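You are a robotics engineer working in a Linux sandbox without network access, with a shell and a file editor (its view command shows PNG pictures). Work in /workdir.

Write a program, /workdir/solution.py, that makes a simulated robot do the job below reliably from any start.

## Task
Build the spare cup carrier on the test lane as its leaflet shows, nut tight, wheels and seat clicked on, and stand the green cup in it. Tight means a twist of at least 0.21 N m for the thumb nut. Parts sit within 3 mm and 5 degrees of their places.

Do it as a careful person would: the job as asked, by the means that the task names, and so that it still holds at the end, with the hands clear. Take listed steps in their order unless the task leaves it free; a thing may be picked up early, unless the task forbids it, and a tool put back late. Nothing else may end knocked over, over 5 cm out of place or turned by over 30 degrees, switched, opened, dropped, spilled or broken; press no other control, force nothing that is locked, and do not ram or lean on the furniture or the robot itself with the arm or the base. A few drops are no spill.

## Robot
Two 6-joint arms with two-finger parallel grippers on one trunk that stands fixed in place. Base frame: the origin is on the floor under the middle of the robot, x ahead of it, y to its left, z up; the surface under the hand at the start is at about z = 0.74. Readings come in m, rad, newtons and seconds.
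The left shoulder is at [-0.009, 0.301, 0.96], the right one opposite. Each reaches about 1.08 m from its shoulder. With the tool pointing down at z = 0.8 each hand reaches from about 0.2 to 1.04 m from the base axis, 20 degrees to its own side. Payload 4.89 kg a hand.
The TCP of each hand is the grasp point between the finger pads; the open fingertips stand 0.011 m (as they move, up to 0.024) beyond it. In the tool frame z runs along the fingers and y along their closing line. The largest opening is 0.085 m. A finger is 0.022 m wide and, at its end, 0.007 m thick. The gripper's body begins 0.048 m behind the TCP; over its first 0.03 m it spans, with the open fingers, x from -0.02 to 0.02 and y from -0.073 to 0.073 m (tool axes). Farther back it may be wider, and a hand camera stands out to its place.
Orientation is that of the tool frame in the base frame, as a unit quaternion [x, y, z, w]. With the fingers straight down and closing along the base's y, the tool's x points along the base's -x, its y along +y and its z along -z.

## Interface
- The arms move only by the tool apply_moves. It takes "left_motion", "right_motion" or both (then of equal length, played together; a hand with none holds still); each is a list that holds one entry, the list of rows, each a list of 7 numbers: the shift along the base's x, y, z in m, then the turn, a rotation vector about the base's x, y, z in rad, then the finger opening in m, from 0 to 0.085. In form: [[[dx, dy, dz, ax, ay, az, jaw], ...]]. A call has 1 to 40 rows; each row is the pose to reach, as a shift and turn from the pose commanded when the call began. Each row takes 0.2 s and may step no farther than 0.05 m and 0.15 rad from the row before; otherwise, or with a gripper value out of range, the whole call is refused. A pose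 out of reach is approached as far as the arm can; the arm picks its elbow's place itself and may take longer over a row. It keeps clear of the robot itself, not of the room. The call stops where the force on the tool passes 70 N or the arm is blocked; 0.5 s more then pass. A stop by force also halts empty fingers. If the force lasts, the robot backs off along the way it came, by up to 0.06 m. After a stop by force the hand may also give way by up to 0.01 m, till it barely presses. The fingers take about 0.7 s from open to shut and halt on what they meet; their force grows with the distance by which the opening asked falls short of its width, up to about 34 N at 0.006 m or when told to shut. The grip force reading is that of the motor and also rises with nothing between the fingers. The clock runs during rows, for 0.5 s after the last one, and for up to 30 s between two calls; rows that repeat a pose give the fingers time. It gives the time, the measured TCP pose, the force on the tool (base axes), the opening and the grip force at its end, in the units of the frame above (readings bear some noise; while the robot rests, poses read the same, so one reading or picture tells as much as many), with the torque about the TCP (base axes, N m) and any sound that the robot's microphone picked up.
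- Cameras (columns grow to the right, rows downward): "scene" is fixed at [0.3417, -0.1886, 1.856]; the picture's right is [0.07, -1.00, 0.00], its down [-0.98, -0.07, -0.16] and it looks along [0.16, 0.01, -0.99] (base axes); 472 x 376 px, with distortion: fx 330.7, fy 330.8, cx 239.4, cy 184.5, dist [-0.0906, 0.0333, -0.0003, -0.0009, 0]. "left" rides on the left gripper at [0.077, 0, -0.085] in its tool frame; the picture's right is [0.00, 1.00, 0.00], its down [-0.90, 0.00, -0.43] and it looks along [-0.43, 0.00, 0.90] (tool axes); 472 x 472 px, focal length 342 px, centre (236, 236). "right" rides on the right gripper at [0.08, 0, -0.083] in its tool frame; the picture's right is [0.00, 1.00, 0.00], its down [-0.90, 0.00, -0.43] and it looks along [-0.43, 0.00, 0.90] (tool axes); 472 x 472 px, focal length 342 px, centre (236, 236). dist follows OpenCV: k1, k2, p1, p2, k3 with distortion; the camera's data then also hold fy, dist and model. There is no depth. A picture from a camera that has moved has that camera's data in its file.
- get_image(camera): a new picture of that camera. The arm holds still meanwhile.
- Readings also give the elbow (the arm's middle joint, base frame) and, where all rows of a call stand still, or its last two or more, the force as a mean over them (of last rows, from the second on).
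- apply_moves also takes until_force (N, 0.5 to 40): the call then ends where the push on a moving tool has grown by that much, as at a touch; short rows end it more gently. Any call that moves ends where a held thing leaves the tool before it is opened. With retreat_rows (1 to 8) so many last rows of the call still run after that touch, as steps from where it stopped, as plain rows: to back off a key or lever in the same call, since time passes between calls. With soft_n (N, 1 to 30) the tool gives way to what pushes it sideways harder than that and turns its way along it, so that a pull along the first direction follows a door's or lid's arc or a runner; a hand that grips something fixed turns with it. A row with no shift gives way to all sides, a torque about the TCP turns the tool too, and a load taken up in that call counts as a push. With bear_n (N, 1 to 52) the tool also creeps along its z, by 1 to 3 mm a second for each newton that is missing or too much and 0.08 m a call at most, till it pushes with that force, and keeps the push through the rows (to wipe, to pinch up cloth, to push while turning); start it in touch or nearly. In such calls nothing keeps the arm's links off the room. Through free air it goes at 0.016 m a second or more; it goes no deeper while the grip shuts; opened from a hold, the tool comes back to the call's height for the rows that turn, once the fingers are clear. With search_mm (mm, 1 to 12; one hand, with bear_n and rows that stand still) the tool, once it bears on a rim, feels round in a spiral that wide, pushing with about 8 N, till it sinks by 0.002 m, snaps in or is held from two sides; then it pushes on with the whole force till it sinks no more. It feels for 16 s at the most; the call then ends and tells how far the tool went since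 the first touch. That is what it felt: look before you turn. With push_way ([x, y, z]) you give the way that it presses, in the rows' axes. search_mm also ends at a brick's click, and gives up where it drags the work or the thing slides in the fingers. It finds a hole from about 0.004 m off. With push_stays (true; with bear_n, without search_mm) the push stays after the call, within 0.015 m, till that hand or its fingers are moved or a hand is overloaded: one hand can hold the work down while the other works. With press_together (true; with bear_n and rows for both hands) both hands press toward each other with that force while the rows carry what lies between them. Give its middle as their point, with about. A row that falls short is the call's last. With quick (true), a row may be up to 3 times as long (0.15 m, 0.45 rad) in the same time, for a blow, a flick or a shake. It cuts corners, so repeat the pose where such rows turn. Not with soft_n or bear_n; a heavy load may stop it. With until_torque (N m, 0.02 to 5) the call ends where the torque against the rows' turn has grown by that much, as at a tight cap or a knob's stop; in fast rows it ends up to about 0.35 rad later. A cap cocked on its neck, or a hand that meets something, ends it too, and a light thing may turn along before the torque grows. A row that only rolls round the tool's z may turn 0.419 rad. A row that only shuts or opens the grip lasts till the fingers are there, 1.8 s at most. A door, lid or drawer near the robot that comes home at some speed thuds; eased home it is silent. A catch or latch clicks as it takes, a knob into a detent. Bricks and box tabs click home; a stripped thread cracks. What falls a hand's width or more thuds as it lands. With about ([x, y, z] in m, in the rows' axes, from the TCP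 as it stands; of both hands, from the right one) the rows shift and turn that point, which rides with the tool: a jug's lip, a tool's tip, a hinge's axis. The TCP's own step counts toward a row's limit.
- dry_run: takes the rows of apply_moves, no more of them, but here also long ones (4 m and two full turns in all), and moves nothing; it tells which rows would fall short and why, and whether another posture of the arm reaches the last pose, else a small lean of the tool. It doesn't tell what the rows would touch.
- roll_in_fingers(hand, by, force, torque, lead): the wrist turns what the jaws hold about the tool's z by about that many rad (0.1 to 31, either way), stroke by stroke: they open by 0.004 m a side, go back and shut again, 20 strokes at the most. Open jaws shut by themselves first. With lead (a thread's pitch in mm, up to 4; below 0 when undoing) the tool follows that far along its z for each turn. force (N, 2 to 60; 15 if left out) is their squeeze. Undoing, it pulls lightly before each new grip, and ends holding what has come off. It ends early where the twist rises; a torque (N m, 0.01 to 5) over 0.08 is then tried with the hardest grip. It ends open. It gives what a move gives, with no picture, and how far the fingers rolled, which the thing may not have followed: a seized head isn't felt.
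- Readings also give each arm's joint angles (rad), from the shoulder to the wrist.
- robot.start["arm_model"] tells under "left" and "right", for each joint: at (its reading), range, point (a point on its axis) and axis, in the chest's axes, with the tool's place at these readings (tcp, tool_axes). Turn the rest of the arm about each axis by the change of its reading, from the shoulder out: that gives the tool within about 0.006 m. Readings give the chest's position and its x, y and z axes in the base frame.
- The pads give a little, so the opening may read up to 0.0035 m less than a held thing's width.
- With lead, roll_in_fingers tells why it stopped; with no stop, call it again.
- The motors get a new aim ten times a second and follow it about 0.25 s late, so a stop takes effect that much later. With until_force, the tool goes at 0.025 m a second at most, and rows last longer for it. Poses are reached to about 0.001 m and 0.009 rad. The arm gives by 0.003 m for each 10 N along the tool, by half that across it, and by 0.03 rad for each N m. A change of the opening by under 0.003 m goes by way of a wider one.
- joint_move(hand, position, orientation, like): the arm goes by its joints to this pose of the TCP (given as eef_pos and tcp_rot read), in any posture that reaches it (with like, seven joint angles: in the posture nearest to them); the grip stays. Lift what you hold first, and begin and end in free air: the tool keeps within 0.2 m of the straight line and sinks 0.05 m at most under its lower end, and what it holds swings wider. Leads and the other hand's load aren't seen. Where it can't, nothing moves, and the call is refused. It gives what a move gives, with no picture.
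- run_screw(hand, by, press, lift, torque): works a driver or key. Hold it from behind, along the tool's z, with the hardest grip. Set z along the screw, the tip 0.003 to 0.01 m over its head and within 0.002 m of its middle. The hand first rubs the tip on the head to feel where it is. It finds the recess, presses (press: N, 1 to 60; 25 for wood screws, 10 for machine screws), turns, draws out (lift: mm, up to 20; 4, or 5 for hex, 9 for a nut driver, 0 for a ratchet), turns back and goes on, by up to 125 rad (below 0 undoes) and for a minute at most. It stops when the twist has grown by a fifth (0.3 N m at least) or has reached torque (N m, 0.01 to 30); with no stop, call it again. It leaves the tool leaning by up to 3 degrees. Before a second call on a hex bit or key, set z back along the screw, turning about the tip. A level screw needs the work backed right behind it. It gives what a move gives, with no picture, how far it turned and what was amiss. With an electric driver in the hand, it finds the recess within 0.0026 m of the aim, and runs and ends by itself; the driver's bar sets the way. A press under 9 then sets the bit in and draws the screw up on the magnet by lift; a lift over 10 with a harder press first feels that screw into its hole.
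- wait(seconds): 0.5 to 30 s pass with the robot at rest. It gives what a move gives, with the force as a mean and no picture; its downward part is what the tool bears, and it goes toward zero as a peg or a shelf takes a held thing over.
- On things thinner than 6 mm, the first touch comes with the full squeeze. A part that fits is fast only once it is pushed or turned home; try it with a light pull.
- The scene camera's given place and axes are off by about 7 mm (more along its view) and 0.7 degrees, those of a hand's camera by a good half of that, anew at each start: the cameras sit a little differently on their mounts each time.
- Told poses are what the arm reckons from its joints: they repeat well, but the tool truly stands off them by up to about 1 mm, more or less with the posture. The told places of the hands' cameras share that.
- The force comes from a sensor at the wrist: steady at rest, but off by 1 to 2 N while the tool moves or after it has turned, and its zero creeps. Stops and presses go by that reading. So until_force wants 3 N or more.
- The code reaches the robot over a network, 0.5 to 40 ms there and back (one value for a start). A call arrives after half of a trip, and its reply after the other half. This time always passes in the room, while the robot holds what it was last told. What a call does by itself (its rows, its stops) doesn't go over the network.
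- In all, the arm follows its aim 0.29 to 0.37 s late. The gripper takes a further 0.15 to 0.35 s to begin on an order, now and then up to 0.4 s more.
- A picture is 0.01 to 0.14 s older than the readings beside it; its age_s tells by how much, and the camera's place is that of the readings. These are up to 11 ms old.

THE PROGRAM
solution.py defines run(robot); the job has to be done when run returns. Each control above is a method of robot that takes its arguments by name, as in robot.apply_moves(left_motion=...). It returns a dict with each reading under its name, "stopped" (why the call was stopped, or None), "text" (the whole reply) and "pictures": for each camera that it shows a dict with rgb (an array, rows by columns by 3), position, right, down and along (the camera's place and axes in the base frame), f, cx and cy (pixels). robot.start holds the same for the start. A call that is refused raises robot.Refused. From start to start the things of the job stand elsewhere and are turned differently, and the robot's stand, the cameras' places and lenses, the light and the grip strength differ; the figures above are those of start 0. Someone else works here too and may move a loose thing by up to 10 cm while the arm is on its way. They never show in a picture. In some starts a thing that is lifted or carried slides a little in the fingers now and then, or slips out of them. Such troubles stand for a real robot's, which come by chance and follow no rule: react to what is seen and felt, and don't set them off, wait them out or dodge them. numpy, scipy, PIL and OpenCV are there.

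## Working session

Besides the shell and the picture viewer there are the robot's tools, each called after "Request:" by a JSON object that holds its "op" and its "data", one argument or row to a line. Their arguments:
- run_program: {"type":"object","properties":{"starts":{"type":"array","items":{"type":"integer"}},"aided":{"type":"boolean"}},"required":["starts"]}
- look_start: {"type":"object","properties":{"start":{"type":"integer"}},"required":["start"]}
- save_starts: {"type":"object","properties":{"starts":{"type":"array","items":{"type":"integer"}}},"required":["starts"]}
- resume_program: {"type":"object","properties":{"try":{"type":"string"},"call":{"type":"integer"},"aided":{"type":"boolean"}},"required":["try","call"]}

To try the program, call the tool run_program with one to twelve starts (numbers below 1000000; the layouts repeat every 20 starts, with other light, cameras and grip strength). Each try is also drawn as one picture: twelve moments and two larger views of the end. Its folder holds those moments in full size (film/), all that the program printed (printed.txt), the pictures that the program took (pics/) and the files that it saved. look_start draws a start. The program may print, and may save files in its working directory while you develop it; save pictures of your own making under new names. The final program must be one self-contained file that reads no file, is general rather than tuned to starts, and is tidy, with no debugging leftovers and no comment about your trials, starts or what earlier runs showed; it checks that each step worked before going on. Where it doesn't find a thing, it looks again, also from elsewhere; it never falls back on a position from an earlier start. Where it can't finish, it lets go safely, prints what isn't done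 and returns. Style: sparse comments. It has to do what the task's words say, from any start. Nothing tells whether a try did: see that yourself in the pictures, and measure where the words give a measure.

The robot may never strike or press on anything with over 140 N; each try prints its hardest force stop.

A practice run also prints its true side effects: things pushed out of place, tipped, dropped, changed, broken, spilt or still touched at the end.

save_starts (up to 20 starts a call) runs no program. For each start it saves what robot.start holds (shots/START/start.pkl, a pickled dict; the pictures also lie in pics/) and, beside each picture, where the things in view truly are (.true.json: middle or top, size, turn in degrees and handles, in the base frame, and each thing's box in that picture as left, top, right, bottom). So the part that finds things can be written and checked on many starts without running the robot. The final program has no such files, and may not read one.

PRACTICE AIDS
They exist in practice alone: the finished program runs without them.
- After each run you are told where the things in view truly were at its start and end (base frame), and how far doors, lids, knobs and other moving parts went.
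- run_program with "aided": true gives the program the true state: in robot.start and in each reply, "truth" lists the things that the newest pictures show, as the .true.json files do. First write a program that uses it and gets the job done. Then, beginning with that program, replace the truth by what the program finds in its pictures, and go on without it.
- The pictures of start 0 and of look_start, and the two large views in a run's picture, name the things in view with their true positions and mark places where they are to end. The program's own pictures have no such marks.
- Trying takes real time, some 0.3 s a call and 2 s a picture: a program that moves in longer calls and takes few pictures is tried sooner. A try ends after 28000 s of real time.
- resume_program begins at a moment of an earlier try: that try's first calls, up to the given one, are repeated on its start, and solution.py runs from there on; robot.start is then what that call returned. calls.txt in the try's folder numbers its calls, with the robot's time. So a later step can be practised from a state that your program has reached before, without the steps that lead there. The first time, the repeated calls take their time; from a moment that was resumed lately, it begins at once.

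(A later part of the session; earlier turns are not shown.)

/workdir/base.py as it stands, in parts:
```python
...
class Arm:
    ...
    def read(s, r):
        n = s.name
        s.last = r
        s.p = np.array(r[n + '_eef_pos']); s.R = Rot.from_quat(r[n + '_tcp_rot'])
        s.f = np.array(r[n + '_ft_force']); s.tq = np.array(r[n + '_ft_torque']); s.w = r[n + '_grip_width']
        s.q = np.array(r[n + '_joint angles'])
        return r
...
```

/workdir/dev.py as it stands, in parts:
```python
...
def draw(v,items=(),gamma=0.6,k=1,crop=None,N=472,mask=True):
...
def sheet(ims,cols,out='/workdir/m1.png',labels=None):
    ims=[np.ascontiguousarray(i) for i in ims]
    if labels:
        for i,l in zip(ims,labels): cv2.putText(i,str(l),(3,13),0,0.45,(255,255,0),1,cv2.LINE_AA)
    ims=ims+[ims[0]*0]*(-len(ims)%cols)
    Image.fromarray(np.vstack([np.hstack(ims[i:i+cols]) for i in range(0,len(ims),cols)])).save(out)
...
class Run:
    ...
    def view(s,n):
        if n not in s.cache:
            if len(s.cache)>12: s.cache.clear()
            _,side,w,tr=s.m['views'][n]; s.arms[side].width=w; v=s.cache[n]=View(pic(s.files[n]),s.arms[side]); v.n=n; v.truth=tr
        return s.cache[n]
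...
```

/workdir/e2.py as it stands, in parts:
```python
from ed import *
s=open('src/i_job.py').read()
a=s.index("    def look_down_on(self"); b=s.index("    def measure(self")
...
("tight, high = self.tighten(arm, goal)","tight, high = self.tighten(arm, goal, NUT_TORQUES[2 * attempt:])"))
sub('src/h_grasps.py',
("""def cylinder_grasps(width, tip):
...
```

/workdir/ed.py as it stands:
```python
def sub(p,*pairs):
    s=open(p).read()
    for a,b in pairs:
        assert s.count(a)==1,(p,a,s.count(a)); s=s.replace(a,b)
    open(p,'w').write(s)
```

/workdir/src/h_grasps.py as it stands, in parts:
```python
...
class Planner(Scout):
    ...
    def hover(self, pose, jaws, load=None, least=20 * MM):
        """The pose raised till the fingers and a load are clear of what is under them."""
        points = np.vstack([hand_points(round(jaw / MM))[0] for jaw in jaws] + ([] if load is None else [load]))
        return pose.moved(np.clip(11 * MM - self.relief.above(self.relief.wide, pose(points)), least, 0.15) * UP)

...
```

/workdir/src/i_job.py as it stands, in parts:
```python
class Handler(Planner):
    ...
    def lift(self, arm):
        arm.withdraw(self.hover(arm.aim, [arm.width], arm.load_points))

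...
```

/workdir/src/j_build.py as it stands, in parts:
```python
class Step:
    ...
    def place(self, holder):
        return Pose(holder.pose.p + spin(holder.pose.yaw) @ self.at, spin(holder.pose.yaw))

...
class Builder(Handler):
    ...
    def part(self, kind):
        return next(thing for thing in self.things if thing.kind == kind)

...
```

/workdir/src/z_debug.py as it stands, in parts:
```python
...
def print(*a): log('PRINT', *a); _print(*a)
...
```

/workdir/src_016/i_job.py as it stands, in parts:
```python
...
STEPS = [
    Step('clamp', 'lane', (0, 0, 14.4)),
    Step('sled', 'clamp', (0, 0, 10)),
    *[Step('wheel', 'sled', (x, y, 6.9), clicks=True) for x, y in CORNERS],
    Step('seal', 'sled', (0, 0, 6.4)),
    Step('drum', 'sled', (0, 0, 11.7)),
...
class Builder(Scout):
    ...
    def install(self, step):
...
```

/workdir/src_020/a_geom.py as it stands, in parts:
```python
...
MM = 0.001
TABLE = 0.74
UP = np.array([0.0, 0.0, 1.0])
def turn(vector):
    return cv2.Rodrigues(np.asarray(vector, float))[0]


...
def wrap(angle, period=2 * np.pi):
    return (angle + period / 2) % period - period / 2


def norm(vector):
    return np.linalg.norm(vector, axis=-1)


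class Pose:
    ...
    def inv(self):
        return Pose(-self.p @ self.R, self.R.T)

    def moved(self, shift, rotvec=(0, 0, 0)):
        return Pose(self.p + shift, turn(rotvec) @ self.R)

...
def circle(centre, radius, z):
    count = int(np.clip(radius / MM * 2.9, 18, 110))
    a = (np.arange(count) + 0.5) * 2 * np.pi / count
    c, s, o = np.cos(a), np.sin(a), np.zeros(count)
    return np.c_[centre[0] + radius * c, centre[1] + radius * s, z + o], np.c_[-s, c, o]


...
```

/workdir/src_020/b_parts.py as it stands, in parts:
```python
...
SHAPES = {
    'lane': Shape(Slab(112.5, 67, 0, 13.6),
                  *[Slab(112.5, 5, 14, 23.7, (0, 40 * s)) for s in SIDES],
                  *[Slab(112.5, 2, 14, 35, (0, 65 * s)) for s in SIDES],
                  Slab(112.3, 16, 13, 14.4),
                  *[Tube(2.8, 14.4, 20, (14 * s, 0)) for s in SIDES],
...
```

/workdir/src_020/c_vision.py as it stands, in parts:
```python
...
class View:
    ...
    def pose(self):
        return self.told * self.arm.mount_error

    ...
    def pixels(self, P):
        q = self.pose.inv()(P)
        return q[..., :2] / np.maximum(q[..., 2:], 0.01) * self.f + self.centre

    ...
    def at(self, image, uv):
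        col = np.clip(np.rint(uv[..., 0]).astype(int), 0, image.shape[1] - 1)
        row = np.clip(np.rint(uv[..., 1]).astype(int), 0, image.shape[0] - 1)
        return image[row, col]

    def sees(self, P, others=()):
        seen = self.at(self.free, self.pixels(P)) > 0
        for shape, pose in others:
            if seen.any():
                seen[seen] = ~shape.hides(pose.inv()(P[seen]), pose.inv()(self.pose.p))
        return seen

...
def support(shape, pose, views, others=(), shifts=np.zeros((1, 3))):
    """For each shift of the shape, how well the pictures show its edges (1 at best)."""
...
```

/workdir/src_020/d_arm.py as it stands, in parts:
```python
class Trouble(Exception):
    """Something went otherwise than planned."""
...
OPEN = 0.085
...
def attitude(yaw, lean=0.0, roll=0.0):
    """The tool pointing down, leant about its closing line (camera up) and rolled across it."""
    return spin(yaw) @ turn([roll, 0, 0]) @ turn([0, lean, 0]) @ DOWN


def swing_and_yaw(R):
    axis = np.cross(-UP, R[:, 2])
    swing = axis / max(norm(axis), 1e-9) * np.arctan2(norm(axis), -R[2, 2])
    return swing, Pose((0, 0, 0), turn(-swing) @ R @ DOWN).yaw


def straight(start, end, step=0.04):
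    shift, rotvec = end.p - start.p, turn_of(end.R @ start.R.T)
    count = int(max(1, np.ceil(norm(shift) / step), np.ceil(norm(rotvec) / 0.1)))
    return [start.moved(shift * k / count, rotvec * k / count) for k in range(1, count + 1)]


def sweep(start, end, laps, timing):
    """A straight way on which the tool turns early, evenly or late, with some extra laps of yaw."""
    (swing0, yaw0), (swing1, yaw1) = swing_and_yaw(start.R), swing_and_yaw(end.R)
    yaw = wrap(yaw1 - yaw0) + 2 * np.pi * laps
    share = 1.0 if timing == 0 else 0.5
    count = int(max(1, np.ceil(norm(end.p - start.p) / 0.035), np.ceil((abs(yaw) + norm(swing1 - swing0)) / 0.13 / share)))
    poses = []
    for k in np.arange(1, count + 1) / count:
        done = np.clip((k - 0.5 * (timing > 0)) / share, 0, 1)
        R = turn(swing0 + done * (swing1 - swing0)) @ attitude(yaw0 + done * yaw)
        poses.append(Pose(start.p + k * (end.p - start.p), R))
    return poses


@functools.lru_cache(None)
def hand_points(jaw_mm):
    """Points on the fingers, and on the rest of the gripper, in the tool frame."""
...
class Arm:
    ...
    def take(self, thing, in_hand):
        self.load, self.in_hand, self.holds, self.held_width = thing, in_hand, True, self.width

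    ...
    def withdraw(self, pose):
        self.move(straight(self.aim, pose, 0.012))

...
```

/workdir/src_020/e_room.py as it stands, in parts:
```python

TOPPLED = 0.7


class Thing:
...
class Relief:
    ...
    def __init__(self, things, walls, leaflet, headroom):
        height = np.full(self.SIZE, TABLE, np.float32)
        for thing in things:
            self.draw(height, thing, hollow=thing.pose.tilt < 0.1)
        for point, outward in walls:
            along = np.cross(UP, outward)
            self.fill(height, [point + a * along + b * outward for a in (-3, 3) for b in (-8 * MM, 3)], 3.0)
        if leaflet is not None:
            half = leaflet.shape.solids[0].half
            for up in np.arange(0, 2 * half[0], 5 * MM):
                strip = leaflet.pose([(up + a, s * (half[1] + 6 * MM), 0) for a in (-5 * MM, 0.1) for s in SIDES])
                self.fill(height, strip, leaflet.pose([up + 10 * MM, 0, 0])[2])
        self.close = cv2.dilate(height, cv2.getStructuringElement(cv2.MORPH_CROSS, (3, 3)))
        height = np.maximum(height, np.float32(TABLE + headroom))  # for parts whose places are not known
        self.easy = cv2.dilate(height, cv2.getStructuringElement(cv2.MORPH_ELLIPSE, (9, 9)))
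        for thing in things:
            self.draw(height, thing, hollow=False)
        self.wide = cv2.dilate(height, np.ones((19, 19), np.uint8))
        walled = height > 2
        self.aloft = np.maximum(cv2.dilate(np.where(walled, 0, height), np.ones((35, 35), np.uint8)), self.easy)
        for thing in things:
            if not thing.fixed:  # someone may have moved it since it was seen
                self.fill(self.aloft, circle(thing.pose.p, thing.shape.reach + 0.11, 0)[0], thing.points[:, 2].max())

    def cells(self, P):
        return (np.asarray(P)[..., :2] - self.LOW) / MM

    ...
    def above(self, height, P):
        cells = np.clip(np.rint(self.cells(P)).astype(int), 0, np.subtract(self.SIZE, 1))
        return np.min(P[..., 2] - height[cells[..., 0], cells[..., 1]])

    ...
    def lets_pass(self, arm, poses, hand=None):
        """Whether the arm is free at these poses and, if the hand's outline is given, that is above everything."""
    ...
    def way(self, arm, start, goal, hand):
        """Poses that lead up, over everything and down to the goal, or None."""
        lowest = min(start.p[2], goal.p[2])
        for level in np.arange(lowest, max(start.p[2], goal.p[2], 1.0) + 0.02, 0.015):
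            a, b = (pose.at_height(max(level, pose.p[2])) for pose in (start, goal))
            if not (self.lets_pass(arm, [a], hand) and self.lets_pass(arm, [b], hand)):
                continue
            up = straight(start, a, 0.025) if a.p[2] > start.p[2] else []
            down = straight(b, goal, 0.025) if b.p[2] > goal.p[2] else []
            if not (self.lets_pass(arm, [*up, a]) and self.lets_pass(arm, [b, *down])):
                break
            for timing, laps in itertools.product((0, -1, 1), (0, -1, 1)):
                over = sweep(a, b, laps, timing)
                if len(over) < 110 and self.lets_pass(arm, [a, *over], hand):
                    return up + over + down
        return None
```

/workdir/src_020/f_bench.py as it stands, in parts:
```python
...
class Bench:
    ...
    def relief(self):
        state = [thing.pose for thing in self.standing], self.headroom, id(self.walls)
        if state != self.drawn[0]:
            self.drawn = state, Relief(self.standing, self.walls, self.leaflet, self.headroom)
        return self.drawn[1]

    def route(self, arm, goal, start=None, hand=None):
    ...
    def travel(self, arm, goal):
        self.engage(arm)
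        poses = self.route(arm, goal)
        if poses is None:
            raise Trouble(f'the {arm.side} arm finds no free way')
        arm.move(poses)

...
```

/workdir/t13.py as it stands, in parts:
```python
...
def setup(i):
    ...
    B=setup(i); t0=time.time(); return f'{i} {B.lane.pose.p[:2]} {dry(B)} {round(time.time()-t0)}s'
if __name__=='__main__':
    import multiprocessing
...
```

View /workdir/m1.png

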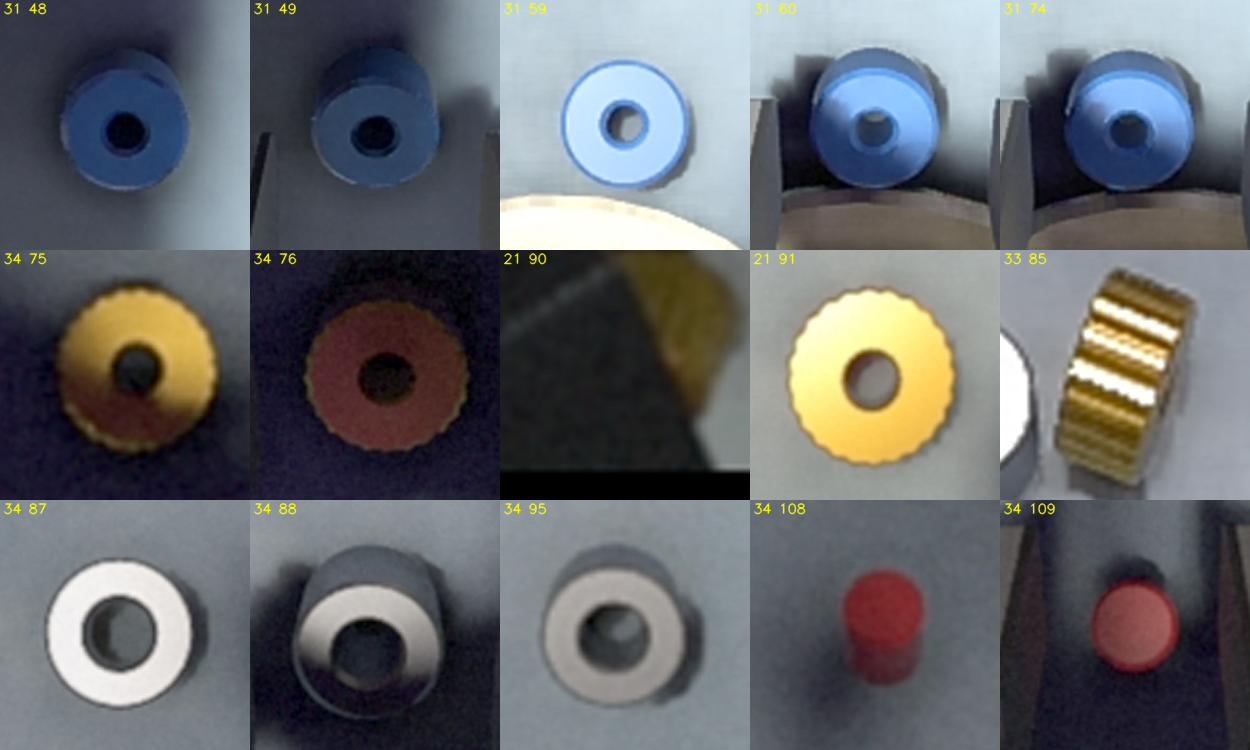

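```bash
cd /workdir && cat > full.py <<'EOF'
from dev import *
# full.py run:view ...
ims=[];lab=[];runs={}
for a in sys.argv[1:]:
    r,n=a.split(':'); R=runs.setdefault(r,Run('runs/'+r)); v=R.view(int(n)); rs=[x for x in R.recs if int(n) in x[2]]
    ims.append(cv2.resize(draw(v,[(SHAPES[rs[-1][1]],rs[-1][3])] if rs else []),(400,400),interpolation=cv2.INTER_AREA)); lab.append(r[-2:]+' '+n)
sheet(ims,min(len(ims),3),labels=lab)
EOF
python3 full.py 025_start35:71 025_start32:31 025_start32:32 025_start33:87 025_start35:109 025_start35:112
```

```text
(no output)
```

View /workdir/m1.png

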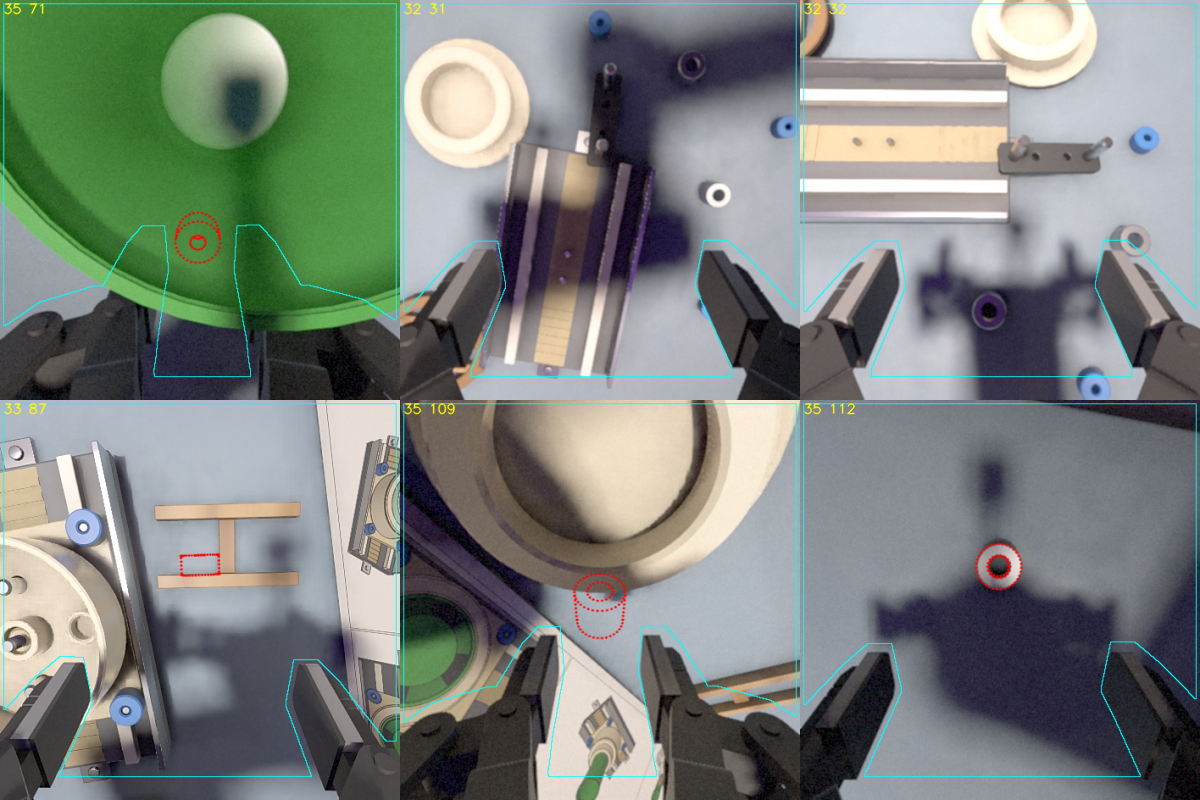

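```bash
cd /workdir && cat > e3.py <<'EOF'
from ed import *
s=open('src/d_arm.py').read()
a=s.index("def sweep("); b=s.index("@functools.lru_cache(None)\ndef hand_points")
s=s[:a]+'''def sweep(start, end, laps, timing, bows=(0, 0), step=0.035):
    """A way, straight or bowed aside, on which the tool turns early, evenly or late, with some extra laps of yaw."""
    (swing0, yaw0), (swing1, yaw1) = swing_and_yaw(start.R), swing_and_yaw(end.R)
    yaw = wrap(yaw1 - yaw0) + 2 * np.pi * laps
    aside = np.cross(UP, end.p - start.p)
    guides = np.linspace(start.p, end.p, 4) + np.outer([0, *bows, 0], aside / max(norm(aside), 1e-9))
    share = 1.0 if timing == 0 else 0.5
    count = max(1, 3 * norm(np.diff(guides, axis=0)).max() / step, (abs(yaw) + norm(swing1 - swing0)) / 0.13 / share)
    poses = []
    for k in np.linspace(0, 1, int(np.ceil(count)) + 1)[1:]:
        done = np.clip((k - 0.5 * (timing > 0)) / share, 0, 1)
        R = turn(swing0 + done * (swing1 - swing0)) @ attitude(yaw0 + done * yaw)
        poses.append(Pose([(1 - k) ** 3, 3 * k * (1 - k) ** 2, 3 * k ** 2 * (1 - k), k ** 3] @ guides, R))
    return poses


'''+s[b:]
open('src/d_arm.py','w').write(s)
sub('src/e_room.py',
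("""        self.aloft = np.maximum(cv2.dilate(np.where(walled, 0, height), np.ones((35, 35), np.uint8)), self.easy)
""","""        self.roomy = np.maximum(cv2.dilate(np.where(walled, 0, height), np.ones((29, 29), np.uint8)), self.easy)
        self.aloft = self.roomy.copy()
"""),
("""                    return up + over + down
        return None
""","""                    return up + over + down
        return None

    def low_way(self, arm, start, goal):
        \"\"\"Poses that carry a load round things and no higher than it must be, so that it cannot fall far.\"\"\"
        points = np.vstack([arm.outline, hand_points(round(OPEN / MM))[1]])
        floor = TABLE + start.p[2] - start(points)[:, 2].min()
        for timing, laps in itertools.product((0, -1, 1), (0, -1, 1)):
            if laps and abs(wrap(swing_and_yaw(goal.R)[1] - swing_and_yaw(start.R)[1]) + 2 * np.pi * laps) > 6:
                continue
            options = []
            for bows in itertools.product((0, -0.07, 0.07, -0.15, 0.15, -0.26, 0.26), repeat=2):
                poses = [start, *sweep(start, goal, laps, timing, bows, step=0.022)]
                need = np.array([pose.p[2] + CLEARANCE - self.above(self.roomy, pose(points)) for pose in poses])
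                need[[0, -1]] = np.maximum(need[[0, -1]], [start.p[2], goal.p[2]])
                rows = np.arange(len(poses))
                heights = np.max(need - 0.025 * np.abs(rows[:, None] - rows), axis=1)
                if heights.max() < 1.05:
                    options.append((np.sum(heights - floor + 3 * MM), list(map(Pose.at_height, poses, heights))))
            for _, over in sorted(options, key=lambda option: option[0])[:12]:
                poses = straight(start, over[0], 0.02) + over[1:] + straight(over[-1], goal, 0.02)
                if self.lets_pass(arm, poses):
                    return poses
        return None
"""),
("TOPPLED = 0.7\n","TOPPLED = 0.7\nCLEARANCE = 9 * MM\n"))
sub('src/f_bench.py',
("""        poses = self.route(arm, goal)
        if poses is None:
            raise Trouble(f'the {arm.side} arm finds no free way')""","""        poses = arm.load and self.relief.low_way(arm, arm.aim, goal) or self.route(arm, goal)
        if poses is None:
            raise Trouble(f'the {arm.side} arm finds no free way')"""))
sub('src/i_job.py',
("arm.withdraw(self.hover(arm.aim, [arm.width], arm.load_points))","arm.withdraw(self.hover(arm.aim, [arm.width], arm.load_points, least=CLEARANCE))"))
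sub('src/h_grasps.py',("np.clip(11 * MM - self.relief.above","np.clip(CLEARANCE - self.relief.above"))
EOF
python3 e3.py && ./build.sh && cat > t30.py <<'EOF'
import t13
from t13 import *
def one(i):
    B=setup(i); out=[]; ims=[]
    def carry(way):
        arm,g=way.arm,way.grasp; way.thing.pose=way.start
        arm.aim=arm.pose=way.start*g.pose; arm.jaw=0; arm.width=g.width; arm.take(way.thing,g.pose.inv())
        a=B.hover(arm.aim,[arm.width],arm.load_points,least=CLEARANCE); b=B.hover(way.goal*g.pose,[arm.width],arm.load_points)
        t0=time.time(); P=B.relief.low_way(arm,a,b); dt=time.time()-t0
        if P is None: out.append(way.thing.kind+':NONE')
        else:
            h=np.array([(p*arm.in_hand).p[2]-TABLE for p in P])/MM; out.append(f'{way.thing.kind}:{len(P)}/{np.median(h):.0f}/{h.max():.0f}'+(f'({dt:.0f}s)' if dt>1.5 else ''))
            im=np.clip((B.relief.close[400:1150:2,300:1300:2]-TABLE)*2000+40,0,255).astype('uint8'); im=cv2.cvtColor(im,cv2.COLOR_GRAY2RGB)
            for p,z in zip(P,h): c=(B.relief.cells(p.p)-[400,300])/2; cv2.circle(im,(int(c[1]),int(c[0])),3,(int(min(255,z*3)),int(max(0,255-z*3)),0),-1)
            ims.append(cv2.resize(im[::-1,::-1],(300,225),interpolation=cv2.INTER_AREA))
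        arm.load=None; arm.holds=False; arm.jaw=OPEN; arm.aim=arm.pose=arm.home; way.thing.pose=way.goal; B.active=arm
    def put_in(step,way): carry(way); way.thing.fixed=True
    B.put_in,B.shift=put_in,carry
    for step in STEPS:
        if not any(t.kind==step.kind and not t.fixed for t in B.things):
            th=Thing(step.kind,step.place(B.part(step.holder))); th.fixed=True; B.things.append(th)
        else: B.install(step)
    if len(sys.argv)==2: sheet(ims,4)
    return f'{i} '+' '.join(out)
if __name__=='__main__':
    import multiprocessing
    cv2.setNumThreads(1)
    with multiprocessing.Pool() as p:
        for l in p.imap(one,list(map(int,sys.argv[1:])) or range(20)): print(l,flush=True)
EOF
OMP_NUM_THREADS=1 python3 t30.py 11
```

```text
1813 solution.py
11 clamp:15/33/44 sled:15/44/65 wheel:9/18/52 wheel:8/31/52 wheel:9/31/52 wheel:23/11/52 seal:12/59/74 drum:18/49/74 nut:14/45/82 weight:18/9/83 weight:29/13/86 slug:15/8/82 slug:18/14/82 seat:12/83/89 cup:24/9/106
```

View /workdir/m1.png

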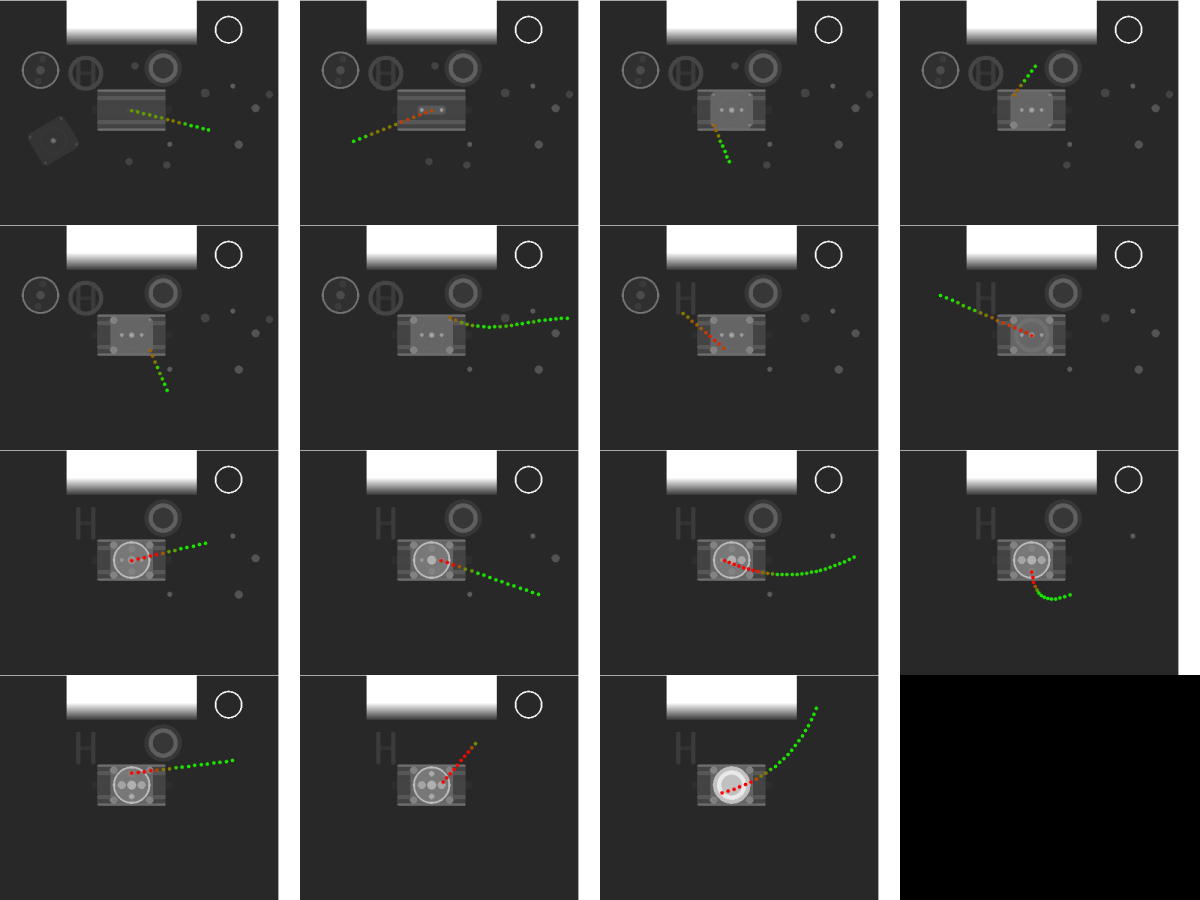

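```bash
cd /workdir && sed -i 's/bows, step=0.022)/bows, step=0.016)/; s/need - 0.025 \* np.abs/need - 0.02 * np.abs/' src/e_room.py && cat > t31.py <<'EOF'
from dev import *
import multiprocessing
cv2.setNumThreads(1)
g=np.arange(-3,3.1,1)*MM; SH=np.array(list(itertools.product(g,g,[0])))
def one(d):
    out=[]; R=Run(d); done=set(); rng=np.random.default_rng(0)
    for tag,kind,ns,p,oth in R.recs:
        if tag!='measure': continue
        for n in ns:
            if n in done: continue
            done.add(n); v=R.view(n); allt=[*oth,(kind,p)]
            for k,q in oth:
                if k in('lane','rest') or q.p[2]>TABLE+0.012 or q.tilt>0.1: continue
                others=[(SHAPES[a],b) for a,b in allt if b is not q and a!='rest']
                for fake in (0,1):
                    a=rng.uniform(0,6.3); qq=q.moved(fake*rng.uniform(.03,.09)*np.array([np.cos(a),np.sin(a),0]))
                    P=qq(SHAPES[k].points[::3])
                    if v.sees(P).mean()<0.6: continue
                    vis=v.sees(P,others).mean()
                    if vis<0.6: continue
                    out.append((d[5:],n,k,fake,support(SHAPES[k],qq,[v],others,SH).max(),norm(qq.p-v.pose.p),vis,float(np.mean(v.at(v.light,v.pixels(P))))))
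    return out
if __name__=='__main__':
    ds=['runs/025_start30','runs/025_start34','runs/020_start23','runs/020_start26','runs/020_start27','runs/020_start28']
    with multiprocessing.Pool(2) as p: res=sum(p.map(one,ds,1),[])
    for k in sorted(set(r[2] for r in res)):
        print(k,*[(len(a:=[r[4] for r in res if r[2]==k and r[3]==f]),np.percentile(a,[0,3,10,50,90,97]).round(2)) for f in (0,1)])
    for r in res:
        if not r[3] and r[4]<0.2: print(r[:3],np.round(r[4:],2))
EOF
OMP_NUM_THREADS=1 python3 t31.py 2>&1 | head -50
```

```text
cup (2, array([0.48, 0.48, 0.49, 0.52, 0.56, 0.56])) (5, array([0.04, 0.04, 0.04, 0.06, 0.09, 0.11]))
drum (1, array([0.65, 0.65, 0.65, 0.65, 0.65, 0.65])) (1, array([0.02, 0.02, 0.02, 0.02, 0.02, 0.02]))
nut (46, array([0.01, 0.02, 0.03, 0.71, 0.77, 0.79])) (33, array([0.01, 0.01, 0.02, 0.05, 0.09, 0.14]))
seal (23, array([0.59, 0.6 , 0.61, 0.65, 0.71, 0.73])) (23, array([-0.01, -0.01, -0.  ,  0.03,  0.07,  0.11]))
seat (85, array([0.42, 0.45, 0.47, 0.52, 0.61, 0.64])) (77, array([-0.03, -0.01, -0.  ,  0.02,  0.07,  0.1 ]))
sled (3, array([0.74, 0.74, 0.74, 0.75, 0.76, 0.76])) (2, array([0.05, 0.05, 0.05, 0.06, 0.08, 0.08]))
slug (45, array([0.36, 0.39, 0.54, 0.76, 0.83, 0.85])) (44, array([0.  , 0.02, 0.02, 0.05, 0.09, 0.14]))
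weight (61, array([0.3 , 0.43, 0.56, 0.69, 0.75, 0.77])) (45, array([0.01, 0.01, 0.01, 0.03, 0.08, 0.09]))
wheel (33, array([0.3 , 0.35, 0.48, 0.69, 0.81, 0.83])) (27, array([0.01, 0.01, 0.01, 0.04, 0.1 , 0.12]))
('025_start30', 53, 'nut') [0.04 0.19 1.   0.1 ]
('025_start30', 56, 'nut') [0.01 0.3  1.   0.53]
('025_start30', 61, 'nut') [0.05 0.29 1.   1.  ]
('025_start30', 62, 'nut') [0.04 0.19 0.95 1.  ]
('025_start30', 66, 'nut') [0.04 0.25 0.76 1.  ]
('025_start30', 67, 'nut') [0.04 0.21 1.   1.  ]
('025_start30', 68, 'nut') [0.04 0.29 1.   1.  ]
('025_start30', 69, 'nut') [0.02 0.22 0.66 1.  ]
('025_start30', 73, 'nut') [0.03 0.29 1.   1.  ]
('025_start30', 74, 'nut') [0.02 0.23 0.92 1.  ]
('025_start30', 75, 'nut') [0.03 0.29 1.   1.  ]
('025_start30', 76, 'nut') [0.02 0.21 1.   1.  ]
```

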